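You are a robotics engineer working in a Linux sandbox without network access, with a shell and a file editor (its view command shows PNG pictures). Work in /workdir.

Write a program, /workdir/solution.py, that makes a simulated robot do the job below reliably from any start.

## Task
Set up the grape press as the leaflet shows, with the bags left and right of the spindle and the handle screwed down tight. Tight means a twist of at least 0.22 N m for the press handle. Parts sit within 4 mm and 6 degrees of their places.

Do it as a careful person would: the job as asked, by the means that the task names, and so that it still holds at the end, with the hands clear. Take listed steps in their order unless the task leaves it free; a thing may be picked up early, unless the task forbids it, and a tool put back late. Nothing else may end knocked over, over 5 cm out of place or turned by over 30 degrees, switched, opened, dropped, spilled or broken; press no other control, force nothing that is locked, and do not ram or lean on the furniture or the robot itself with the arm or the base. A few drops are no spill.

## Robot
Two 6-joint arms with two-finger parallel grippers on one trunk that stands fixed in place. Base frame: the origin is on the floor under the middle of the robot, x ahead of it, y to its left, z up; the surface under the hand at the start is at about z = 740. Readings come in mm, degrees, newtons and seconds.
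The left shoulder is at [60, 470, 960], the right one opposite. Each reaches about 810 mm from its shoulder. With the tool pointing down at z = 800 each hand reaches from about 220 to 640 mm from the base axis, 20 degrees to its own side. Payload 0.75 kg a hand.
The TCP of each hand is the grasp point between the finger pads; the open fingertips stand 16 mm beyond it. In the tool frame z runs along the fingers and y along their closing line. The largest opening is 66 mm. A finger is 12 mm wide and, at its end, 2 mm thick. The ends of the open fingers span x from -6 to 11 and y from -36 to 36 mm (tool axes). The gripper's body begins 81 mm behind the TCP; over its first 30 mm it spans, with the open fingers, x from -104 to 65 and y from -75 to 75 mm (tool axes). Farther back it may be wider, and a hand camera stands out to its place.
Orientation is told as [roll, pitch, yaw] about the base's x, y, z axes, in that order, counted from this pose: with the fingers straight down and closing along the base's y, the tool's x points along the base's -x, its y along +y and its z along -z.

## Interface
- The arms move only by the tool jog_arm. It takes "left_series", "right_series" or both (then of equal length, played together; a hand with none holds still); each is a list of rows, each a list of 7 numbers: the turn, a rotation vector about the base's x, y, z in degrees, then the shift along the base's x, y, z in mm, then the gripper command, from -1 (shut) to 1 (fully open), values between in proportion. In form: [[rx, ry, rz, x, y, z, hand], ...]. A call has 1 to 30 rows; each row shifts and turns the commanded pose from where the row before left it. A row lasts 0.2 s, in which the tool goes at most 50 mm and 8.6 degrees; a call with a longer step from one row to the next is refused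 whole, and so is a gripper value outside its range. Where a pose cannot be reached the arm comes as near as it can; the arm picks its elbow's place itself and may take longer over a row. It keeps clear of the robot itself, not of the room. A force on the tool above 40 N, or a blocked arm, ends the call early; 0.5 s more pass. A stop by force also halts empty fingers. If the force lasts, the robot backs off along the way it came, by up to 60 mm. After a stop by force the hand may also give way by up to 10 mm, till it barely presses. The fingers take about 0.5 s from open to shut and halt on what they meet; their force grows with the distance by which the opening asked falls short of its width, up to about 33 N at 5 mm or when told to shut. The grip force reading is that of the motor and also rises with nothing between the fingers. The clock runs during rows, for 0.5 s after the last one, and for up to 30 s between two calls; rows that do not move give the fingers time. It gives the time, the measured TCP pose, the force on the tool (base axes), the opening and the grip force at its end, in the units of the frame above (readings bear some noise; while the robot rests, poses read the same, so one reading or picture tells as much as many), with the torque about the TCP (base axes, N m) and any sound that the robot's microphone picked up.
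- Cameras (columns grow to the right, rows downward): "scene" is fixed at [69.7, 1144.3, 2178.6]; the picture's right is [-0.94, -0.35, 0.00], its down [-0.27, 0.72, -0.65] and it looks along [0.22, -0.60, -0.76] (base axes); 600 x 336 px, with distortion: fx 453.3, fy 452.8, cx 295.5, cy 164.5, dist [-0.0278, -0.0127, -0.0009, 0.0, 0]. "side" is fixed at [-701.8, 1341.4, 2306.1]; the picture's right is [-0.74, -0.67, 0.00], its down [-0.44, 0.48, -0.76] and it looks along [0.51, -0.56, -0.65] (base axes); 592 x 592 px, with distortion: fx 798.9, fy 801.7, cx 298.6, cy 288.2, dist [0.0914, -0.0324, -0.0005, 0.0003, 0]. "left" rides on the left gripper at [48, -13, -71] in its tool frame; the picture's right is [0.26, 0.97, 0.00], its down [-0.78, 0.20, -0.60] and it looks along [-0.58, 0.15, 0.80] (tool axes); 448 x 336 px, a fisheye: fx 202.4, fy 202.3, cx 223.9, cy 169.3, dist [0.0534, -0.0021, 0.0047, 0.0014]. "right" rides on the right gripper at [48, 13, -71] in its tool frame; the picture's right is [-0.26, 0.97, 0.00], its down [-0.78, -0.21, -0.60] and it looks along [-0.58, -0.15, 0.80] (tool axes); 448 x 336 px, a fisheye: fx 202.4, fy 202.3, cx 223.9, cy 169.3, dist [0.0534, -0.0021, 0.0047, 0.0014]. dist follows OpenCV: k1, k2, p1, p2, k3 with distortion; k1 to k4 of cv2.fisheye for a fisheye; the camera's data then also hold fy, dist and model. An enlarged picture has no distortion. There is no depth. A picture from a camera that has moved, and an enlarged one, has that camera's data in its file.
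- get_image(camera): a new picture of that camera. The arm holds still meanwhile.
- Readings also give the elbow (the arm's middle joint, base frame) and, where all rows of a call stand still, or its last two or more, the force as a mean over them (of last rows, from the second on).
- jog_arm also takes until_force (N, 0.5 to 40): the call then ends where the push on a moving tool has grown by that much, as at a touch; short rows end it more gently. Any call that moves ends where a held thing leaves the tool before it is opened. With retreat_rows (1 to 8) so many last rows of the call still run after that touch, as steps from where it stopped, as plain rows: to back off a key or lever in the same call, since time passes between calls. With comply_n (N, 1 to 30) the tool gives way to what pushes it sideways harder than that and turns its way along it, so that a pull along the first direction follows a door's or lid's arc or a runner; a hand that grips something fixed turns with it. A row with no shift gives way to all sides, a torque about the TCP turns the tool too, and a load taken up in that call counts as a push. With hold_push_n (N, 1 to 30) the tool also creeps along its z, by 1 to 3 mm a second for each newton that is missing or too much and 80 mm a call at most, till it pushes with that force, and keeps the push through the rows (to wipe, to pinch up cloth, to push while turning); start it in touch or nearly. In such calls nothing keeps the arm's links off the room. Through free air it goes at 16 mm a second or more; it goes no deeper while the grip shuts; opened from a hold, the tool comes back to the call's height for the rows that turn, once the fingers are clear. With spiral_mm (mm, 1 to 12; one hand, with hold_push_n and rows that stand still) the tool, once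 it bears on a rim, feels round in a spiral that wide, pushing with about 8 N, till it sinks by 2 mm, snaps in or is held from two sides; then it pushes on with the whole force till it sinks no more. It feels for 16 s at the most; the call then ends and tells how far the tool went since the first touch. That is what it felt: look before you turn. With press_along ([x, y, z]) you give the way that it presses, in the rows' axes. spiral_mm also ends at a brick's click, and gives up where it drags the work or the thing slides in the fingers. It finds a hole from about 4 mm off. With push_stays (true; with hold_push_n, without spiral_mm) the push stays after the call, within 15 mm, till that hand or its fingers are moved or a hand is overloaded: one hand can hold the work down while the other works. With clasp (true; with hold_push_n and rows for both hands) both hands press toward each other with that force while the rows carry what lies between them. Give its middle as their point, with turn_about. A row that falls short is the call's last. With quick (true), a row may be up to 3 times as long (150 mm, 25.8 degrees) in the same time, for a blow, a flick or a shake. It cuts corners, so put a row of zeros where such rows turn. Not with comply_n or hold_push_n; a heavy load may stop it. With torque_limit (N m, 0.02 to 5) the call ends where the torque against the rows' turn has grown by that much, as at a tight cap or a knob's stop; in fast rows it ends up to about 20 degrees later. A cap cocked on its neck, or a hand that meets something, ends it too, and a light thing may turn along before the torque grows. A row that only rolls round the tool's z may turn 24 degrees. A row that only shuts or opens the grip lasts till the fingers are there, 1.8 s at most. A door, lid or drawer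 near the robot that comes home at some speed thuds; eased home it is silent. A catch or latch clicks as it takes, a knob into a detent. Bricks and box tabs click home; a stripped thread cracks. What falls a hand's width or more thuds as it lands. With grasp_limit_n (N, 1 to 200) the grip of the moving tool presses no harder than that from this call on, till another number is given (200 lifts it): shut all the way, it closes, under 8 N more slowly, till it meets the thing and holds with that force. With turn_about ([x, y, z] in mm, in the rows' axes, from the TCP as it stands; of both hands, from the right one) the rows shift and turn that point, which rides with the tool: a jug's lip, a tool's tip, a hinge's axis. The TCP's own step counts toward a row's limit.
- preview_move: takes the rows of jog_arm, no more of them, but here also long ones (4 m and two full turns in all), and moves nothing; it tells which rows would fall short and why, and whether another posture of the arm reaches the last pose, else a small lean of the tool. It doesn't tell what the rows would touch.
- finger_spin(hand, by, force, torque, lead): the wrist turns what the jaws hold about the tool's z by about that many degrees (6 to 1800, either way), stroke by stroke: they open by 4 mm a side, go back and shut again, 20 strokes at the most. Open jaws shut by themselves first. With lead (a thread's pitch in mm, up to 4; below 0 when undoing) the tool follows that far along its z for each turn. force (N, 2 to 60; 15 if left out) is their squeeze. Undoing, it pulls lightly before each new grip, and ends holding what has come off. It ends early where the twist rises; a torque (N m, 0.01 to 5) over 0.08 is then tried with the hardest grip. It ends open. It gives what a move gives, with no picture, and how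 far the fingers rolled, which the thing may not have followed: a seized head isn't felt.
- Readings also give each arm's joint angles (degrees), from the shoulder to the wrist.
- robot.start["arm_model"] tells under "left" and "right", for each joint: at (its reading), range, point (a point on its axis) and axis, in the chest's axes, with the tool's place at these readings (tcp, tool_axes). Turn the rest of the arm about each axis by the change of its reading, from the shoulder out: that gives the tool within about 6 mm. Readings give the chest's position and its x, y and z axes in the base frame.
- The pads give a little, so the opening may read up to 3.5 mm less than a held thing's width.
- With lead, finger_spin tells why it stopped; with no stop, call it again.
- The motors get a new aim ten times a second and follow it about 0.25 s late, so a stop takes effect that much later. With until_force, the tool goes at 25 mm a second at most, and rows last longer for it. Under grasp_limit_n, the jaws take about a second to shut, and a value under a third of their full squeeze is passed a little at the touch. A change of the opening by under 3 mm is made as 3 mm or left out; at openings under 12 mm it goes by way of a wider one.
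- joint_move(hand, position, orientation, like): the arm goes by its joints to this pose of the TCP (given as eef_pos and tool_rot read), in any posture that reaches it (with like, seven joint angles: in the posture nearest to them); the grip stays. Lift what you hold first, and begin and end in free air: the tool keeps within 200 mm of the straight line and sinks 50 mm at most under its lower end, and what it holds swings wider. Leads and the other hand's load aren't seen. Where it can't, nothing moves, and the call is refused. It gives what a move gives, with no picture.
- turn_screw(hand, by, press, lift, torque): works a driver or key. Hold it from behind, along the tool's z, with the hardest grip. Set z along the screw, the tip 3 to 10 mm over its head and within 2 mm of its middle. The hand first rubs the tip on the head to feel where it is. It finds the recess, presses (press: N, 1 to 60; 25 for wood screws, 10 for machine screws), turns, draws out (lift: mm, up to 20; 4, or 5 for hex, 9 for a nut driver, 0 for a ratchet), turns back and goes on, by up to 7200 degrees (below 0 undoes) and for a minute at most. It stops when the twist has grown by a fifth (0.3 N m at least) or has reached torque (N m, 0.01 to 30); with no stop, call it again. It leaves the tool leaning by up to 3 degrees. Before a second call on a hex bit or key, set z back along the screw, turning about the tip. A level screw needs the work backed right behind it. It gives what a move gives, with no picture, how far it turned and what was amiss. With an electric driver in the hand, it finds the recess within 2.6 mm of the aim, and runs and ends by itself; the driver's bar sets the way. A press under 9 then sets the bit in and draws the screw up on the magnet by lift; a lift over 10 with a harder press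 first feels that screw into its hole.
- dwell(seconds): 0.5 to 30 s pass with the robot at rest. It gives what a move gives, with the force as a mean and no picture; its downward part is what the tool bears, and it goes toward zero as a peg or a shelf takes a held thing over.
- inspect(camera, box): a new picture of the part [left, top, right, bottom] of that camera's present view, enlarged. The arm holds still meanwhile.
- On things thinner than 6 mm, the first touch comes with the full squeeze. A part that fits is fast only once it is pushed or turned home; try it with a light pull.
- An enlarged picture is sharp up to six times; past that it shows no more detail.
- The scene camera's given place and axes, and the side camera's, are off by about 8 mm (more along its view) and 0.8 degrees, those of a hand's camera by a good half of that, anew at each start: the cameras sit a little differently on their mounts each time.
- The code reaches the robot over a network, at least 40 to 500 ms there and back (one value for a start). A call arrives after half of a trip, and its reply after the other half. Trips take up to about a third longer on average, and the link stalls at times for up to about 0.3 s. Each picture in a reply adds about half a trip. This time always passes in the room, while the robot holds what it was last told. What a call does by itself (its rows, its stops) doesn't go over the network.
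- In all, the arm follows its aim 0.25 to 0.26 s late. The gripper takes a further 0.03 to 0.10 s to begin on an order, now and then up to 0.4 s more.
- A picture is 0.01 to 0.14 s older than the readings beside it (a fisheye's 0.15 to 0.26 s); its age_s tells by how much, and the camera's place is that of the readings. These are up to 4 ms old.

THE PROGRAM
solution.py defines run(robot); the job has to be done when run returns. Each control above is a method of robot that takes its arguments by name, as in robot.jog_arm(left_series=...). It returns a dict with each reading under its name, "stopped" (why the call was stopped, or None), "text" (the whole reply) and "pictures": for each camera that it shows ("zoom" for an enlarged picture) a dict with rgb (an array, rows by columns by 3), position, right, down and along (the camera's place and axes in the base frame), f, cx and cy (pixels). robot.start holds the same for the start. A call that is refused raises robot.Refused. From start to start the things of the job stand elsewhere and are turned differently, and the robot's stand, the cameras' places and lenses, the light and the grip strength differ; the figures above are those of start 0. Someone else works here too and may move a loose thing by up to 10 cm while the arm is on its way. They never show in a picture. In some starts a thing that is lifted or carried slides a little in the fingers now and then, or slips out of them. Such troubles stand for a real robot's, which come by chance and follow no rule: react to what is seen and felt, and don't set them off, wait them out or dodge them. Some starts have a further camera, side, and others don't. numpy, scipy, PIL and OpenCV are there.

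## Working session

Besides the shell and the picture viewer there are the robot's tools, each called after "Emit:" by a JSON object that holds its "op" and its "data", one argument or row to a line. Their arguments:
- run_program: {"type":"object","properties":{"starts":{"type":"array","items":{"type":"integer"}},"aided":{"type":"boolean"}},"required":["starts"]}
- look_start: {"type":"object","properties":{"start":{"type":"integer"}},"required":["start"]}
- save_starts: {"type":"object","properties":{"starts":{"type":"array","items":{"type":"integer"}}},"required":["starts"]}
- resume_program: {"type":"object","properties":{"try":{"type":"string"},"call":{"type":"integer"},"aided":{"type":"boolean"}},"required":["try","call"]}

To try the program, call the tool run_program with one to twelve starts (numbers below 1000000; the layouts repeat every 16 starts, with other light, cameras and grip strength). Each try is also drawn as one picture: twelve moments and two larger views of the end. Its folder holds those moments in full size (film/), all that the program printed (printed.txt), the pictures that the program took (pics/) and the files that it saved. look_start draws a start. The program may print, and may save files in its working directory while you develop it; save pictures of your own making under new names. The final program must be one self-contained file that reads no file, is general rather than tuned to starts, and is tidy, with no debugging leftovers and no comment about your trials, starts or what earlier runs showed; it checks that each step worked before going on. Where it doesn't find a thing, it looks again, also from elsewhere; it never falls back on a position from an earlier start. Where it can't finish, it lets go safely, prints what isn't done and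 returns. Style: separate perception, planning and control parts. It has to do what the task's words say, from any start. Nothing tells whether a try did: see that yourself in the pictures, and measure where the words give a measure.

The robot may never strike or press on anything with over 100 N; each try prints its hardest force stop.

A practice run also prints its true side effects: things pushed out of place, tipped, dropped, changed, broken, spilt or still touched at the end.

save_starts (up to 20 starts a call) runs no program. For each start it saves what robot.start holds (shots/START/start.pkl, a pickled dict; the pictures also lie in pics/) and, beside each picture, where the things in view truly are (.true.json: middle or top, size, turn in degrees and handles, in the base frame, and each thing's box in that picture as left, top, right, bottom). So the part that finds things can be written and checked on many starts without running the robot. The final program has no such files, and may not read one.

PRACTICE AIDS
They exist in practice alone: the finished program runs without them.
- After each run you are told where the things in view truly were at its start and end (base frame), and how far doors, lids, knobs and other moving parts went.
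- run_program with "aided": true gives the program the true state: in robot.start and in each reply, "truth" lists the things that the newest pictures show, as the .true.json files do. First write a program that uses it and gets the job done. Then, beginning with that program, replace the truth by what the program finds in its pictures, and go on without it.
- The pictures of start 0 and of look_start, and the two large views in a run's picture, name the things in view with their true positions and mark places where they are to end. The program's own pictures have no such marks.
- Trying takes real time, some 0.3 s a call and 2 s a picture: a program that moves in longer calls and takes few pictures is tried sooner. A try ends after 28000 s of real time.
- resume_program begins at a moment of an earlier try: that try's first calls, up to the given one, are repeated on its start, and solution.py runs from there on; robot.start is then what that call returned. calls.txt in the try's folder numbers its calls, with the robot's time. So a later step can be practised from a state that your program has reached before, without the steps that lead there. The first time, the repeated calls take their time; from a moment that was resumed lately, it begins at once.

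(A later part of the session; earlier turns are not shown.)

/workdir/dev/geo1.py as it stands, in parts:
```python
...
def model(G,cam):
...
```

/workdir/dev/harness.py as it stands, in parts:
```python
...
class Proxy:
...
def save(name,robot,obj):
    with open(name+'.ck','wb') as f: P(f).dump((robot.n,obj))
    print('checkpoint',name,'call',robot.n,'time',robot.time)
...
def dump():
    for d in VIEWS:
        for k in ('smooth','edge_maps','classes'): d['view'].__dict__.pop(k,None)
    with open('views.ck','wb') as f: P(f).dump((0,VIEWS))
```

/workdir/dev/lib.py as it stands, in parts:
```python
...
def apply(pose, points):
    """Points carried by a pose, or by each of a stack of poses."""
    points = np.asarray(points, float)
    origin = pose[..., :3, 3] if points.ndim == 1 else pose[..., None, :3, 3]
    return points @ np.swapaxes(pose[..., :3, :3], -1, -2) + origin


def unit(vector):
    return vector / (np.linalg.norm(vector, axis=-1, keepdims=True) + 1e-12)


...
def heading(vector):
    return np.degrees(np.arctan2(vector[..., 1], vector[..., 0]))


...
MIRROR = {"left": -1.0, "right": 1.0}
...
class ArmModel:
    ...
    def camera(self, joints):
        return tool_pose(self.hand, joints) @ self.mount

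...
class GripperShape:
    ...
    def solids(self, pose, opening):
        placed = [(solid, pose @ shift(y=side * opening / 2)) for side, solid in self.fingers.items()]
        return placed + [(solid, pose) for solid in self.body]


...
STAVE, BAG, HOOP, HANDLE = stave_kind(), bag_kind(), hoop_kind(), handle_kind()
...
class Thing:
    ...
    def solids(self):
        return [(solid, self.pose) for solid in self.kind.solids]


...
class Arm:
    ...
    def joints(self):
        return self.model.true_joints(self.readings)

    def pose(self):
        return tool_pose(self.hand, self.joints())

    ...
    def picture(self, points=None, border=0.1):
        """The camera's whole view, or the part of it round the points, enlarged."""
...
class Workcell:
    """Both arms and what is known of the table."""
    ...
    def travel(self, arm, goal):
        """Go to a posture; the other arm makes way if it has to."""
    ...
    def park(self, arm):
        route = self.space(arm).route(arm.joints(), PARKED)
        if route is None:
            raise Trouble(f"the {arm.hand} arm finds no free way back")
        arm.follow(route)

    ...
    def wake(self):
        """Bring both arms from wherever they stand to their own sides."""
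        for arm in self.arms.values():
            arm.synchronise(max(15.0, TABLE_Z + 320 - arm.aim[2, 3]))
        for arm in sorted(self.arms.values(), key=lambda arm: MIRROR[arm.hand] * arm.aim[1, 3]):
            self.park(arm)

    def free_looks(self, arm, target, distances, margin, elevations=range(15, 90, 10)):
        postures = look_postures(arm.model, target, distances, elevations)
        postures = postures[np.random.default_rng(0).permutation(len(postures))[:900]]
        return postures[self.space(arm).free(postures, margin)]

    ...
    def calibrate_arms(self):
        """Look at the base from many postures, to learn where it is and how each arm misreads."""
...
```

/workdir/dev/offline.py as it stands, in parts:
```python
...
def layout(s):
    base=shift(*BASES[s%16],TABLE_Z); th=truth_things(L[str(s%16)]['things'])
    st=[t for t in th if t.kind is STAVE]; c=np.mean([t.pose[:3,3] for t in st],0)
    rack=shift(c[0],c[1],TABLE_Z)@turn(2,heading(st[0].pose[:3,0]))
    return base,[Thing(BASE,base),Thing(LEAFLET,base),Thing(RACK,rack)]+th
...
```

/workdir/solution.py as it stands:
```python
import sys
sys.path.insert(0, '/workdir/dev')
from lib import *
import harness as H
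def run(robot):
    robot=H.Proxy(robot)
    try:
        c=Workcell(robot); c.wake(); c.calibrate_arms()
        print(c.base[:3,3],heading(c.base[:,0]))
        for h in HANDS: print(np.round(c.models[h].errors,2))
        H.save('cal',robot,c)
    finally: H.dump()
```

```bash
cd /workdir; cat src/50_planning.py src/60_control.py
```

```text
# ======================================================================================
# Planning
# ======================================================================================

class Relief:
    """Height map of the things on the table, widened by a safety margin."""
    CELL, ORIGIN, SIZE = 1.5, np.array([100.0, -900.0]), (640, 1200)

    def __init__(self, things):
        self.heights = np.full(self.SIZE, TABLE_Z, np.float32)
        bodies = [apply(pose, solid.corners) for thing in things for solid, pose in thing.solids()]
        for corners in sorted(bodies, key=lambda corners: corners[:, 2].max()):
            cells = (corners[:, :2] - self.ORIGIN)[:, ::-1] / self.CELL
            outline = cv2.convexHull(np.round(16 * cells).astype(np.int32))
            cv2.fillConvexPoly(self.heights, outline, float(corners[:, 2].max()), shift=4)
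        self.widened = {0: self.heights}

    def depth(self, points, margin):
        """How far the deepest point of each set lies under the surface (negative: above it)."""
        cells = int(round(margin / self.CELL))
        if cells not in self.widened:
            disc = cv2.getStructuringElement(cv2.MORPH_ELLIPSE, (2 * cells + 1,) * 2)
            self.widened[cells] = cv2.dilate(self.heights, disc)
        index = np.clip((points[..., :2] - self.ORIGIN) / self.CELL + 0.5, 0, np.subtract(self.SIZE, 1)).astype(int)
        return (self.widened[cells][index[..., 0], index[..., 1]] - points[..., 2]).max(-1)


class Space:
    """Where one arm, with what it holds, can go among the things and beside the other arm."""

    def __init__(self, model, things, other_balls, opening, load=None):
        self.model, self.hand, self.other_balls = model, model.hand, other_balls
        self.relief, self.rng = Relief(things), np.random.default_rng(0)
        shape = GRIPPER[self.hand]
        self.points, self.load_balls = shape.points(opening)[shape.sparse], np.empty((0, 4))
        if load:
            self.points = np.vstack([self.points, apply(load.pose, load.kind.points)])
            self.load_balls = np.append(load.middle(), load.kind.radius)[None]

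    def apart(self, joints):
        """Gap to the other arm."""
        centres, radii = arm_balls(self.hand, joints, self.load_balls)
        other_centres, other_radii = self.other_balls
        gaps = np.linalg.norm(centres[..., None, :] - other_centres, axis=-1) - radii[:, None] - other_radii
        return gaps.min((-1, -2))

    def free(self, joints, margin):
        frames = arm_frames(self.hand, joints)
        return ((self.relief.depth(apply(frames[-1], self.points), margin) < -margin)
                & (self.relief.depth(apply(frames[2], FOREARM_POINTS), margin) < -margin)
                & (self.apart(joints) > margin))

    def connects(self, start, goal, margin):
        steps = int(np.abs(goal - start).max() * 12 / margin) + 2
        return all(self.free(np.linspace(start, goal, count), margin).all() for count in (6, steps))

    def climb(self, joints, margin):
        """Postures straight up from the given one until the hand is in free air, or None."""
        pose, rungs = tool_pose(self.hand, joints), [joints]
        for height in np.arange(10, 330, 10):
            if self.free(rungs[-1], margin):
                return rungs
            rungs.append(solve_joints(self.hand, shift(z=height) @ pose, min(JOINT_LOW[2], joints[2])))
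            if self.model.room(rungs[-1]) < -5 or np.abs(rungs[-1] - rungs[-2]).max() > 25:
                break
        return None

    def cross(self, start, goal, margin):
        """Corner postures of a short free path between two free postures, or None."""
        if self.connects(start, goal, margin):
            return [start, goal]
        weights = np.array([3, 3, 2.5, 1, 1, 0.6])
        for corners, scatter in ((1, 18), (1, 40), (2, 25), (2, 45)):
            along = np.sort(self.rng.uniform(0, 1, (400, corners, 1)), axis=1)
            vias = start + along * (goal - start) + self.rng.normal(size=(400, corners, 6)) * scatter / weights ** 0.5
            vias = np.clip(vias, JOINT_LOW + 5, JOINT_HIGH - 5)
            paths = [[start, *via, goal] for via in vias[self.free(vias, margin + 10).all(1)]]
            paths.sort(key=lambda path: np.linalg.norm(np.diff(path, axis=0) * weights, axis=1).sum())
            for path in paths[:60]:
                if all(self.connects(a, b, margin) for a, b in zip(path, path[1:])):
                    return path
        return None

    def route(self, start, goal):
        """The way up, the way across and the way down, as lists of postures; None if there is none."""
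        for margin in (24, 12):
            up, down = self.climb(start, margin), self.climb(goal, margin)
            across = up and down and self.cross(up[-1], down[-1], margin)
            if across:
                return up, across, down[::-1]
        return None


def look_postures(model, target, distances, elevations=range(15, 90, 10)):
    """Postures whose camera has the target in the part of its picture that the fingers leave free."""
    sight = unit(np.array([-0.24, -CAMERA_ON_TOOL[model.hand][1] / 200, 1.0]))
    to_tool = screw(np.r_[np.degrees(np.cross(sight, UP)), 0, 0, 0]) @ shift(*-CAMERA_ON_TOOL[model.hand])
    azimuth, elevation, roll = (grid.ravel() for grid in np.meshgrid(range(0, 360, 12), elevations, range(0, 360, 20)))
    aims = shift(*target) @ turn(2, azimuth) @ turn(1, -90 - elevation) @ turn(2, roll)
    joints = solve_joints(model.hand, np.vstack([aims @ shift(z=-distance) @ to_tool for distance in distances]))
    return joints[model.room(joints) > 7]


def spread_postures(postures, count):
    """So many of the postures, as unlike each other as can be, in an order that keeps the way short."""
    scaled = postures / np.maximum(postures.std(0), 1)
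    chosen = [int(np.argmin(np.linalg.norm(scaled - scaled.mean(0), axis=1)))]
    while len(chosen) < count:
        chosen.append(int(np.linalg.norm(scaled[:, None] - scaled[chosen], axis=2).min(1).argmax()))
    tour = [chosen.pop(0)]
    while chosen:
        tour.append(chosen.pop(int(np.abs(postures[chosen] - postures[tour[-1]]).max(1).argmin())))
    return postures[tour]


class Option:
    """One hand with one grasp at one pose of a part; drop is how far above it the hand has to let go."""

    def __init__(self, hand, grasp, part_pose, cost, drop):
        self.hand, self.grasp, self.part_pose, self.cost, self.drop = hand, grasp, part_pose, cost, drop

    def tool(self):
        return self.part_pose @ self.grasp.pose


def posture_cost(model, joints):
    """Grows toward the ends of the joints' ranges, most toward the stretched elbow."""
    stretch = np.maximum(0, 1 - (joints[..., 2] - JOINT_LOW[2]) / 35)
    return np.maximum(0, 1 - model.room(joints) / 20) ** 2 + stretch ** 2


def hand_options(model, grasps, poses, relief, gap, most_drop):
    """For each grasp the best of the part's poses at which this hand can use it, or None."""
    hand, poses = model.hand, np.array(poses)
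    tools = poses[None] @ np.array([grasp.pose for grasp in grasps])[:, None]
    joints, highest, raised = (solve_joints(hand, shift(z=z) @ tools, least)
                               for z, least in ((0, 0), (most_drop, 0), (120, JOINT_LOW[2])))
    room, most_room = model.room(joints), model.room(highest)
    usable = (np.maximum(room, most_room) >= 0) & (model.room(raised) >= -3) & (np.abs(raised - joints).max(-1) < 75)
    least_drops = most_drop * np.clip(-room / np.maximum(most_room - room, 1e-6), 0, 1)
    postures = posture_cost(model, joints)
    result = []
    for index, grasp in enumerate(grasps):
        best = None
        points = GRIPPER[hand].points(min(grasp.width + gap, MAX_OPENING))
        for which in sorted(np.flatnonzero(usable[index]), key=postures[index].__getitem__):
            cost = grasp.cost + postures[index, which]
            if best and cost >= best.cost:
                break
            placed = apply(tools[index, which], points)
            drop = max(least_drops[index, which], relief.depth(placed, 1.5) + 0.5)
            if drop > most_drop:
                continue
            if relief.depth(apply(arm_frames(hand, joints[index, which])[2], FOREARM_POINTS), 15) > -10:
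                continue
            crowding = np.clip(relief.depth(placed[points[:, 2] < -10], 6) + 8 - drop, 0, 12)
            cost += 0.08 * drop + 0.05 * crowding
            if not best or cost < best.cost:
                best = Option(hand, grasp, poses[which], cost, drop)
        result.append(best)
    return result


def options(models, kind, poses, relief, gap, most_drop=0.0):
    poses = [pose @ twist for pose in poses for twist in kind.turns]
    return [option for hand in HANDS for option in hand_options(models[hand], kind.grasps, poses, relief, gap, most_drop)]


def pick_options(models, kind, pose, others):
    return options(models, kind, [pose], Relief(others + [Thing(kind, pose)]), kind.pick_gap)


def place_options(models, kind, poses, others):
    return options(models, kind, poses, Relief(others), kind.release_gap, kind.most_drop)


def best_carry(picks, places):
    """The cheapest pair of options with the same hand and grasp, as (cost, pick, place), or None."""
    pairs = [(pick.cost + place.cost, pick, place) for pick, place in zip(picks, places) if pick and place]
    return min(pairs, key=lambda pair: pair[0], default=None)


# ======================================================================================
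# Control
# ======================================================================================

class Trouble(Exception):
    """A step did not go as planned."""


def reported_tool(reply, hand):
    pose = shift(*reply[hand + "_eef_pos"])
    pose[:3, :3] = Rotation.from_euler("xyz", reply[hand + "_tool_rot"], degrees=True).as_matrix()
    return pose @ TOOL_DOWN


def reported_camera(picture):
    pose = shift(*picture["position"])
    axes = np.array([picture["right"], picture["down"], picture["along"]]).T
    pose[:3, :3] = Rotation.from_matrix(axes).as_matrix()
    return pose


class Arm:
    """One arm with its gripper and camera. Poses and joint angles are true ones, not readings."""
    # The soft joints come to rest off their aim: by their weight, and by friction against the last motion.
    DROOP, DROOP_PER_LOAD = np.array([0, -0.33, 0, 0, 0, 0]), np.array([0, 0.16, 0.19, 0.2, 0, 0])
    LAG, LAG_PER_LOAD = np.array([0.07, 0.28, 0.35, 0.15, 0.17, 0.08]), np.array([0, 0.055, 0, 0, 0, 0])
    DEAD_BAND = np.array([0.06, 0.3, 0.25, 0.15, 0.15, 0.2])

    def __init__(self, robot, hand):
        self.robot, self.hand, self.lens = robot, hand, robot.start["pictures"][hand]
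        self.model = ArmModel(hand, inverse(reported_tool(robot.start, hand)) @ reported_camera(self.lens))
        self.take_readings(robot.start)
        self.aim = reported_tool(robot.start, hand)  # the commanded pose, as the robot has it
        self.grip = 1.0
        self.trim, self.direction = np.zeros(6), np.zeros(6)
        self.load = None  # the Thing in the hand, with its pose in the tool frame

    def take_readings(self, reply):
        """Joint readings, made finer by the reported tool pose."""
        coarse, back = np.delete(reply[self.hand + "_joint angles"], 2), inverse(reported_tool(reply, self.hand))

        def residuals(joints):
            miss = back @ tool_pose(self.hand, joints)
            return np.r_[(joints - coarse) / 0.04, miss[:3, 3] / 0.1, rotation_vector(miss) / 0.07]

        self.readings = robust_fit(residuals, coarse, 0, 1, iterations=1)
        self.opening, self.squeeze = reply[self.hand + "_grip_width"], reply[self.hand + "_finger_force"]
        self.reply = reply

    def joints(self):
        return self.model.true_joints(self.readings)

    def pose(self):
        return tool_pose(self.hand, self.joints())

    def solids(self):
        return arm_solids(self.hand, self.joints(), self.opening)

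    def balls(self, joints=None):
        load = [np.append(self.load.middle(), self.load.kind.radius)] if self.load else np.empty((0, 4))
        return arm_balls(self.hand, self.joints() if joints is None else joints, load)

    def row_to(self, aim):
        """Rows that take the commanded pose to a new aim."""
        step = np.r_[rotation_vector(aim @ inverse(self.aim)), aim[:3, 3] - self.aim[:3, 3]]
        count = int(max(np.linalg.norm(step[:3]) / 8.4, np.linalg.norm(step[3:]) / 49)) + 1
        self.aim = aim
        return [[*map(float, step / count), self.grip]] * count

    def play(self, rows):
        for first in range(0, len(rows), 30):
            reply = self.robot.jog_arm(**{self.hand + "_series": rows[first:first + 30]})
            self.take_readings(reply)
            if reply["stopped"]:
                self.aim = reported_tool(reply, self.hand)
                raise Trouble(f"the {self.hand} arm stopped: {reply['stopped']}")

    def synchronise(self, rise):
        """Rise, then give the robot an absolute aim, from which later rows count."""
        self.play(self.row_to(shift(z=rise) @ self.aim))
        angles = Rotation.from_matrix((self.aim @ TOOL_DOWN)[:3, :3]).as_euler("xyz", degrees=True)
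        self.take_readings(self.robot.joint_move(
            hand=self.hand, position=self.aim[:3, 3].tolist(), orientation=angles.tolist(),
            like=np.insert(self.readings, 2, 0).tolist()))

    def rows_through(self, postures):
        """One row for each posture, aimed so that the soft joints end up there."""
        rows, last = [], self.joints()
        for joints in postures:
            moving = np.abs(joints - last) > self.DEAD_BAND
            self.direction = np.where(moving, np.sign(joints - last), self.direction)
            last = np.where(moving, joints, last)
            torques = gravity_torques(self.hand, joints)
            ahead = self.direction * (self.LAG + self.LAG_PER_LOAD * np.abs(torques))
            aim = self.model.readings(joints) + ahead - self.DROOP - self.DROOP_PER_LOAD * torques + self.trim
            aim[1:3] = min(aim[1], JOINT_HIGH[1] + 0.9), max(aim[2], 15.0)
            rows += self.row_to(tool_pose(self.hand, aim))
        return rows

    def paced(self, corners, pace):
        """Postures along the corners, about pace mm apart, with gentle ends."""
        corners = np.array(corners)
        legs = np.diff(corners, axis=0)
        travel = np.linalg.norm(np.diff(tool_pose(self.hand, corners)[:, :3, 3], axis=0), axis=1)
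        marks = np.r_[0, np.cumsum(np.maximum(travel, 7 * np.abs(legs).max(1)) + 1e-6)]
        share = np.linspace(0, 1, int(1.3 * marks[-1] / pace) + 2)[1:]
        share = 0.4 * share + 0.3 * (1 - np.cos(np.pi * share))
        return [np.array([np.interp(s * marks[-1], marks, column) for column in corners.T]) for s in share]

    def follow(self, route):
        up, across, down = route
        postures = self.paced(up, 18) if len(up) > 1 else []
        for leg in zip(across, across[1:]):
            postures += self.paced(leg, 40)
        postures += self.paced(down, 18) if len(down) > 1 else []
        self.trim *= 0.5
        self.play(self.rows_through(postures + postures[-1:]))

    def glide(self, pose, pace=8.0, learn=True):
        """Go straight to a pose nearby; in free air, learn from where the arm came to rest."""
        start = self.pose()
        step = np.r_[rotation_vector(pose @ inverse(start)), pose[:3, 3] - start[:3, 3]]
        count = int(max(np.linalg.norm(step[3:]), 4 * np.linalg.norm(step[:3])) / pace) + 1
        poses = [shift(*start[:3, 3]) @ screw(step * (i + 1) / count) @ shift(*-start[:3, 3]) @ start for i in range(count)]
        postures = list(solve_joints(self.hand, np.array(poses), JOINT_LOW[2] - 4))
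        self.play(self.rows_through(postures + postures[-1:]))
        if learn:
            self.trim = np.clip(self.trim + 0.7 * (postures[-1] - self.joints()), -3, 3)

    def miss(self, pose, point):
        """How far a point of the tool frame is from where the pose would put it."""
        return apply(self.pose(), point) - apply(pose, point)

    def settle(self, pose, point, tolerance, rise_tolerance=3.0, tries=6):
        """Glide until a point of the tool frame is within the tolerance sideways."""
        for _ in range(tries):
            self.glide(pose)
            miss = self.miss(pose, point)
            if np.hypot(*miss[:2]) < tolerance and abs(miss[2]) < rise_tolerance:
                break

    def open_to(self, opening):
        self.grip = float(np.clip(2 * opening / MAX_OPENING - 1, -1, 1))
        self.play(self.row_to(self.aim) * 3)

    def blank_view(self, joints=None):
        """What the camera's geometry is at a posture, without taking a picture."""
        return View(self.lens, self.model.camera(self.joints() if joints is None else joints))

    def picture(self, points=None, border=0.1):
        """The camera's whole view, or the part of it round the points, enlarged."""
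        self.take_readings(self.robot.dwell(seconds=0.5))
        view = self.blank_view()
        if points is None:
            return View(self.robot.get_image(camera=self.hand)["pictures"][self.hand], view.pose)
        pixels = np.clip(view.project(points), 0, view.size)
        middle, half = (pixels.min(0) + pixels.max(0)) / 2, max((0.5 + border) * np.ptp(pixels, axis=0).max(), 35)
        corners = np.r_[np.maximum(middle - half, 0), np.minimum(middle + half, view.size)]
        return View(self.robot.inspect(camera=self.hand, box=[int(c) for c in corners])["pictures"]["zoom"], view.pose)
```

```bash
cd /workdir; cat src/70_workcell.py dev/harness.py dev/build.py dev/vis.py dev/mont.py dev/offline.py
```

```text
class Workcell:
    """Both arms and what is known of the table."""

    def __init__(self, robot):
        self.arms = {hand: Arm(robot, hand) for hand in HANDS}
        self.things = [Thing(STAND, shift(z=TABLE_Z)), Thing(UNSEEN, shift(z=TABLE_Z))]
        self.base = None

    @property
    def models(self):
        return {hand: arm.model for hand, arm in self.arms.items()}

    def space(self, arm, other_joints=None):
        other = self.arms[OTHER[arm.hand]]
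        return Space(arm.model, self.things, other.balls(other_joints), arm.opening, arm.load)

    def travel(self, arm, goal):
        """Go to a posture; the other arm makes way if it has to."""
        route = self.space(arm).route(arm.joints(), goal)
        if route is None:
            self.park(self.arms[OTHER[arm.hand]])
            route = self.space(arm).route(arm.joints(), goal)
        if route is None:
            raise Trouble(f"the {arm.hand} arm finds no free way")
        arm.follow(route)

    def park(self, arm):
        route = self.space(arm).route(arm.joints(), PARKED)
        if route is None:
            raise Trouble(f"the {arm.hand} arm finds no free way back")
        arm.follow(route)

    def screens(self, but=()):
        """All solids that may hide something."""
        things = [thing for thing in self.things if len(thing.kind.edges) and thing not in but]
        return [solid for owner in things + list(self.arms.values()) for solid in owner.solids()]

    def wake(self):
        """Bring both arms from wherever they stand to their own sides."""
        for arm in self.arms.values():
            arm.synchronise(max(15.0, TABLE_Z + 320 - arm.aim[2, 3]))
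        for arm in sorted(self.arms.values(), key=lambda arm: MIRROR[arm.hand] * arm.aim[1, 3]):
            self.park(arm)

    def free_looks(self, arm, target, distances, margin, elevations=range(15, 90, 10)):
        postures = look_postures(arm.model, target, distances, elevations)
        postures = postures[np.random.default_rng(0).permutation(len(postures))[:900]]
        return postures[self.space(arm).free(postures, margin)]

    def sight_base(self, arm, rough):
        """Measure the base from where the arm is. While the arm's errors are unknown, find it first."""
        pose, spread = self.base, [0.7, 0.7, 0.7, 4, 4, 4]
        if rough:
            middle = find_base(arm.picture())
            if middle is None:
                return None
            pose, spread = shift(middle[0], middle[1], TABLE_Z), [3.5, 3.5, 4.5, 9, 9, 10]
        view = arm.picture(apply(pose, BASE.solids[0].corners), border=0.12)
        view.screens = arm.solids()
        fits = [fit_pose(BASE, pose, [view], spread, pose @ shift(z=SOCKET_TOP))]
        while fits[-1].share < 0.7 and len(fits) < 4:
            pose = max(fits, key=lambda fit: fit.share).pose
            fits.append(fit_pose(BASE, pose, [view], [3, 3, 3, 4, 4, 7], pose @ shift(z=SOCKET_TOP)))
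        fit = max(fits, key=lambda fit: fit.share)
        print(arm.hand, len(fits), round(fit.share, 2), fit.count, np.round(fit.pose[:3, 3], 1), np.round(rotation_vector(fit.pose), 2))  # DEV
        return Sighting(arm.hand, arm.readings, view, fit) if fit.share > 0.55 and fit.count > 150 else None

    def learn(self, sightings):
        start = shift(535, 0, TABLE_Z) if self.base is None else self.base
        models, self.base = calibrate(self.models, start, sightings)
        for hand, arm in self.arms.items():
            arm.model = models[hand]

    def calibrate_arms(self):
        """Look at the base from many postures, to learn where it is and how each arm misreads."""
        sightings = []
        for hand, arm in self.arms.items():
            target = np.array([535, -50, TABLE_Z + 50]) if self.base is None else apply(self.base, [0, 0, 50])
            postures = self.free_looks(arm, target, [420], 60, [45, 55, 65])
            for posture in spread_postures(postures, 6):
                self.travel(arm, posture)
                sightings += filter(None, [self.sight_base(arm, rough=True)])
                if any(sighting.hand == hand for sighting in sightings):
                    break
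            else:
                raise Trouble("the base is not to be seen")
            self.learn(sightings)
            self.things[1:] = [Thing(CLUTTER, self.base), Thing(BASE, self.base), Thing(LEAFLET, self.base)]
            postures = self.free_looks(arm, apply(self.base, [0, 0, 50]), [240, 300, 380], 50, range(25, 80, 10))
            for posture in spread_postures(postures, 12):
                self.travel(arm, posture)
                sightings += filter(None, [self.sight_base(arm, sum(s.hand == hand for s in sightings) < 4)])
                self.learn(sightings)
            if sum(sighting.hand == hand for sighting in sightings) < 6:
                raise Trouble(f"the {hand} camera does not see the base well")
            self.park(arm)
        self.things[1:] = [Thing(CLUTTER, self.base), Thing(BASE, self.base), Thing(LEAFLET, self.base)]
        self.sightings = sightings  # DEV
"""dev only: logging robot proxy + checkpoints"""
import pickle, os, numpy as np
import lib
np.set_printoptions(suppress=True,linewidth=200)
class Proxy:
    def __init__(s,robot,n=0): s._r=robot; s.n=n; s.Refused=robot.Refused; s.start=robot.start; s.truth=robot.start.get('truth'); s.time=0
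    def __getattr__(s,name):
        f=getattr(s._r,name)
        def call(**k):
            s.n+=1; r=f(**k)
            if r.get('truth'): s.truth=r['truth']
            s.time=r.get('time_s',s.time)
            return r
        return call
class P(pickle.Pickler):
    def persistent_id(s,o):
        if isinstance(o,Proxy): return 'robot'
        if isinstance(o,lib.Kind): return [k for k,v in vars(lib).items() if v is o][0]
class U(pickle.Unpickler):
    def persistent_load(s,i): return s.robot if i=='robot' else getattr(lib,i)
def save(name,robot,obj):
    with open(name+'.ck','wb') as f: P(f).dump((robot.n,obj))
    print('checkpoint',name,'call',robot.n,'time',robot.time)
def load(path,robot=None):
    with open(path if path.startswith('/') else f'/workdir/runs/{path}.ck','rb') as f:
        u=U(f); u.robot=robot; n,obj=u.load()
    if robot is not None: robot.n=n
    return obj
VIEWS=[]
_pic=lib.Arm.picture
def picture(s,*a,**k):
    v=_pic(s,*a,**k); VIEWS.append(dict(n=s.robot.n,hand=s.hand,readings=s.readings.copy(),opening=s.opening,view=v)); return v
lib.Arm.picture=picture
def dump():
    for d in VIEWS:
        for k in ('smooth','edge_maps','classes'): d['view'].__dict__.pop(k,None)
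    with open('views.ck','wb') as f: P(f).dump((0,VIEWS))
import glob,sys
def source(): return ''.join(open(f).read() for f in sorted(glob.glob('/workdir/src/[0-9]*.py')))
def write(path): open(path,'w').write(source())
if __name__=='__main__':
    write('/workdir/dev/lib.py')
    if 'final' in sys.argv: write('/workdir/solution.py')
from lib import *
def overlay(view,items,scale=2,col=(0,255,0)):
    im=cv2.resize(view.rgb[:,:,::-1],None,fx=scale,fy=scale,interpolation=cv2.INTER_CUBIC)
    for kind,pose in items:
        t=Trace(view,kind,pose,pose,np.ones(6),2000)
        for u in np.round((t.pixels+.5)*scale-.5).astype(int): im[u[1],u[0]]=col; im[u[1]+1,u[0]]=col; im[u[1],u[0]+1]=col
    return im
def cam2view(c):
    P=np.eye(4); P[:3,:3]=c.R; P[:3,3]=c.p; return View(c.d,P)
def pp(T): return str(np.round(T[:3,3],1))+str(np.round(rotation_vector(T),1))
import sys, cv2, numpy as np
def mont(files, out, cols=3, size=None, label=True):
    ims=[]
    for f in files:
        im=cv2.imread(f) if isinstance(f,str) else f
        if size:
            s=size/max(im.shape[:2]); im=cv2.resize(im,None,fx=s,fy=s,interpolation=cv2.INTER_CUBIC if s>1 else cv2.INTER_AREA)
        im=im.copy()
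        if label and isinstance(f,str): cv2.putText(im,f.split('/')[-1][:-4],(3,12),0,0.4,(0,255,255),1)
        ims.append(im)
    h=max(i.shape[0] for i in ims); w=max(i.shape[1] for i in ims)
    rows=(len(ims)+cols-1)//cols
    M=np.zeros((rows*h,cols*w,3),np.uint8)
    for k,i in enumerate(ims):
        r,c=divmod(k,cols); M[r*h:r*h+i.shape[0],c*w:c*w+i.shape[1]]=i
    cv2.imwrite(out,M)
if __name__=='__main__':
    out=sys.argv[1]; cols=int(sys.argv[2]); size=int(sys.argv[3]) or None
    mont(sys.argv[4:],out,cols,size)
from lib import *
import json,time
L=json.load(open('/workdir/dev/layouts.json'))
BASES=[(510,50),(560,-50),(510,-50),(560,0),(560,-50),(560,-50),(560,0),(560,-100),(510,-100),(510,-150),(510,-50),(560,0),(510,-150),(510,-50),(510,50),(560,-100)]
KN={'stave':STAVE,'hoop':HOOP,'bag':BAG,'board':BOARD,'block':SPACER,'washer':WASHER,'handle':HANDLE}
def truth_things(T):
    out=[]
    for t in T:
        k=KN.get(t['name'].split()[-1])
        if k: out.append(Thing(k,shift(t['centre'][0],t['centre'][1],t['foot_top_z'][0])@turn(2,t['yaw'])))
    return out
def layout(s):
    base=shift(*BASES[s%16],TABLE_Z); th=truth_things(L[str(s%16)]['things'])
    st=[t for t in th if t.kind is STAVE]; c=np.mean([t.pose[:3,3] for t in st],0)
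    rack=shift(c[0],c[1],TABLE_Z)@turn(2,heading(st[0].pose[:3,0]))
    return base,[Thing(BASE,base),Thing(LEAFLET,base),Thing(RACK,rack)]+th
def desc(o): return '-' if o is None else '%s%s t%d r%d w%d d%.0f c%.1f'%(o.hand[0].upper(),'',o.grasp.tilt,o.grasp.roll,o.grasp.width,o.drop,o.cost)
def best(os,f=lambda o:True): return min([o for o in os if o and f(o)],key=lambda o:o.cost,default=None)
```

View /workdir/start0/pics/000_scene.png

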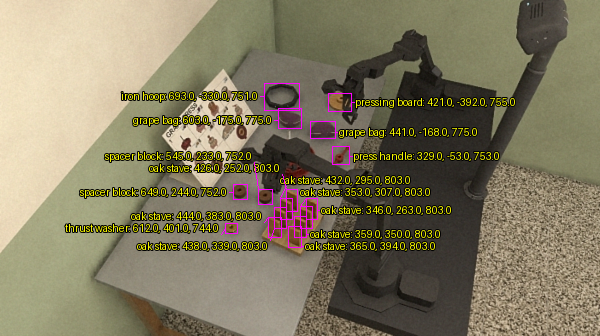

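```bash
cd /workdir; python3 dev/build.py; echo ok
```

```text
ok
```

Emit:
{"op": "run_program", "data": {
  "starts": [0],
  "aided": true
}}

```text
start 0: the program ran to its end; ended at 221 s after 107 calls; force stops 0; side effects: none; picture: runs/010_start0/film.png
truly, at the start (base frame, mm): oak stave middle [365.0, 394.0, 803.0], turned -98.0 degrees; oak stave middle [359.0, 350.0, 803.0], turned -98.0 degrees; oak stave middle [353.0, 307.0, 803.0], turned -98.0 degrees; oak stave middle [346.0, 263.0, 803.0], turned -98.0 degrees; oak stave middle [444.0, 383.0, 803.0], turned -98.0 degrees; oak stave middle [438.0, 339.0, 803.0], turned -98.0 degrees; oak stave middle [432.0, 295.0, 803.0], turned -98.0 degrees; oak stave middle [426.0, 252.0, 803.0], turned -98.0 degrees; iron hoop middle [693.0, -330.0, 751.0], turned 89.0 degrees; grape bag middle [441.0, -168.0, 775.0], turned -67.0 degrees; grape bag middle [603.0, -175.0, 775.0], turned 83.0 degrees; pressing board middle [421.0, -392.0, 755.0], turned -180.0 degrees; spacer block middle [649.0, 244.0, 752.0], turned 40.0 degrees; spacer block middle [545.0, 233.0, 752.0], turned -142.0 degrees; thrust washer middle [612.0, 401.0, 744.0], turned -2.0 degrees; press handle middle [329.0, -53.0, 753.0], turned -107.0 degrees
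truly, at the end (base frame, mm): oak stave middle [365.0, 394.0, 803.0], turned -98.0 degrees; oak stave middle [359.0, 350.0, 803.0], turned -98.0 degrees; oak stave middle [353.0, 307.0, 803.0], turned -98.0 degrees; oak stave middle [346.0, 263.0, 803.0], turned -98.0 degrees; oak stave middle [444.0, 383.0, 803.0], turned -98.0 degrees; oak stave middle [438.0, 339.0, 803.0], turned -98.0 degrees; oak stave middle [432.0, 295.0, 803.0], turned -98.0 degrees; oak stave middle [426.0, 252.0, 803.0], turned -98.0 degrees; iron hoop middle [693.0, -330.0, 751.0], turned 89.0 degrees; grape bag middle [441.0, -168.0, 775.0], turned -67.0 degrees; grape bag middle [603.0, -175.0, 775.0], turned 83.0 degrees; pressing board middle [421.0, -392.0, 755.0], turned -180.0 degrees; spacer block middle [649.0, 244.0, 752.0], turned 40.0 degrees; spacer block middle [545.0, 233.0, 752.0], turned -142.0 degrees; thrust washer middle [612.0, 401.0, 744.0], turned -2.0 degrees; press handle middle [329.0, -53.0, 753.0], turned -107.0 degrees
left 1 1.0 680 [532.8  61.9 743.1] [ 4.   -3.23 -3.88]
left 1 0.97 651 [507.4  36.  738.2] [ 0.16  0.13 -1.19]
left 1 0.98 664 [505.2  39.4 739.1] [ 0.47  0.03 -1.48]
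left 1 0.9 603 [507.3  41.5 735.9] [ 0.34 -0.15 -1.  ]
left 1 0.94 626 [504.5  39.7 740. ] [ 0.14 -0.04 -1.4 ]
left 1 0.99 655 [503.9  37.9 738.4] [ 0.12  0.67 -1.25]
left 1 0.92 612 [506.1  38.4 739.1] [-0.24  0.33 -1.07]
left 1 0.93 614 [507.3  39.  740.6] [-0.17 -0.04 -0.98]
left 1 0.92 608 [505.7  38.9 739.9] [-0.17 -0.02 -1.28]
left 1 0.93 627 [505.3  38.4 740.2] [-0.17  0.04 -1.41]
left 1 0.97 665 [506.9  39.  740.1] [-0.08 -0.04 -1.2 ]
left 1 0.94 631 [505.5  39.  739. ] [-0.01  0.27 -1.09]
left 1 0.96 644 [506.   38.5 739.7] [ 0.08  0.32 -1.08]
right 1 0.96 656 [521.2  67.4 743.7] [ 2.02 -0.65 -0.99]
right 1 0.98 660 [512.4  47.2 741.8] [ 0.04  0.02 -0.29]
right 1 0.9 592 [517.5  48.2 745.3] [ 0.14 -0.02 -0.84]
right 1 0.96 640 [510.4  45.8 739.9] [ 0.21 -0.12 -0.48]
right 1 0.92 604 [509.8  42.8 739.8] [-0.05  0.21 -0.81]
right 1 0.99 649 [509.5  43.1 739.3] [ 0.01  0.16 -0.68]
right 1 0.91 605 [508.7  42.7 738.7] [ 0.    0.11 -0.68]
right 1 0.91 607 [509.5  44.  740.2] [ 0.19 -0.03 -0.69]
right 1 0.98 661 [510.7  43.1 740. ] [ 0.05  0.13 -0.66]
right 1 0.85 561 [510.5  42.9 739.5] [-0.16 -0.1  -0.76]
right 1 0.97 654 [510.7  43.1 739.9] [ 0.04  0.06 -0.71]
right 1 0.97 655 [510.4  43.2 739.8] [-0.07  0.03 -0.77]
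right 1 0.95 629 [510.6  43.2 739.7] [ 0.03 -0.04 -0.75]
[510.51535417  43.23236063 740.        ] -0.7110514725040247
[-0.86 -0.15  0.63  4.02 -1.93  2.83  0.    0.02  0.05 -0.4   0.09 -0.02 -0.08  0.05 -0.08  3.72  3.63 -5.54]
[ -0.87  -0.17   0.82   0.1    1.27  -1.3    0.     0.02   0.04  -0.08   0.3   -0.01  -0.54   0.03  -0.03   1.33   3.41 -12.44]
checkpoint cal call 107 time 221.0
```

```bash
cd /workdir; cat > /tmp/a.py <<'E'
import sys; sys.path.insert(0,'/workdir/dev')
from offline import *
np.set_printoptions(suppress=True,linewidth=200)
R={}
for s in range(16):
    base,th=layout(s)
    for t in th[2:]:
        if t.kind is not STAVE: R.setdefault(t.kind.name,[]).append(np.r_[t.pose[:2,3]-base[:2,3],t.pose[:2,3]])
for k,v in R.items(): print(k,np.min(v,0).round(),np.max(v,0).round())
E
python3 /tmp/a.py; ls runs/010_start0 runs/010_start0/pics | head -30; ls -la --time-style=full-iso runs/010_start0/pics | sed -n '4p;$p'
```

```text
rack [-138.  238.  372.   95.] [  6. 321. 532. 338.]
hoop [ -16. -459.  494. -584.] [ 183. -322.  734. -320.]
bag [-206. -274.  349. -400.] [ 157. -140.  667.  -96.]
board [-167. -460.  358. -540.] [ -32. -296.  528. -321.]
spacer [-176.  167.  384.   67.] [200. 490. 760. 465.]
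washer [-189.  155.  326.   65.] [184. 450. 744. 401.]
handle [-228. -118.  311. -218.] [-176.   57.  384.   57.]
runs/010_start0:
cal.ck
calls.txt
film
film.png
pics
printed.txt
solution.py
views.ck

runs/010_start0/pics:
000_left.json
000_left.png
000_right.json
000_right.png
000_scene.json
000_scene.png
000_side.json
000_side.png
011_left.json
011_left.png
013_zoom.json
013_zoom.png
017_left.json
017_left.png
019_zoom.json
019_zoom.png
023_left.json
023_left.png
025_zoom.json
-rw-r--r-- 1 agent agent    270 1970-01-01 00:00:00.000000000 +0000 000_left.json
-rw-r--r-- 1 agent agent 264498 1970-01-01 00:00:00.000000000 +0000 131_zoom.png
```

```bash
cd /workdir; cat >> src/70_workcell.py <<'E'

    def overlook(self, arm, target, distances, turn_away=0):
        """A wide picture of a place, from as steeply above as the arm can manage."""
        postures = self.free_looks(arm, target, distances, 30, range(35, 95, 10))
        if not len(postures):
            return None
        steepness = -unit(target - arm.model.camera(postures)[:, :3, 3])[:, 2]
        order = np.argsort(np.abs(postures - arm.joints()).max(1) / 600 - steepness)
        self.travel(arm, postures[order[min(turn_away, len(order) - 1)]])
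        view = arm.picture()
        view.screens = [solid for any_arm in self.arms.values() for solid in any_arm.solids()]
        return view

    def overlook_table(self, turn_away=0):
        views = []
        for hand, arm in self.arms.items():
            for x, y in ((-110, 420), (110, 420), (110, 200), (-110, 200), (-190, 30)):
                views.append(self.overlook(arm, apply(self.base, [x, -MIRROR[hand] * y, 0]), [340, 400], turn_away))
            self.park(arm)
        return [view for view in views if view]
E
sed -i '/print(arm.hand, len(fits)/d' src/70_workcell.py
python3 dev/build.py
cat > solution.py <<'E'
import sys,time
sys.path.insert(0, '/workdir/dev')
from lib import *
import harness as H
def run(robot):
    robot=H.Proxy(robot)
    try:
        c=Workcell(robot); c.wake(); c.calibrate_arms()
        print(c.base[:3,3].round(1),heading(c.base[:,0]).round(1),len(c.sightings))
        c.survey_views=c.overlook_table()
        H.save('cal',robot,c)
    finally: H.dump()
E
```

```text
(no output)
```

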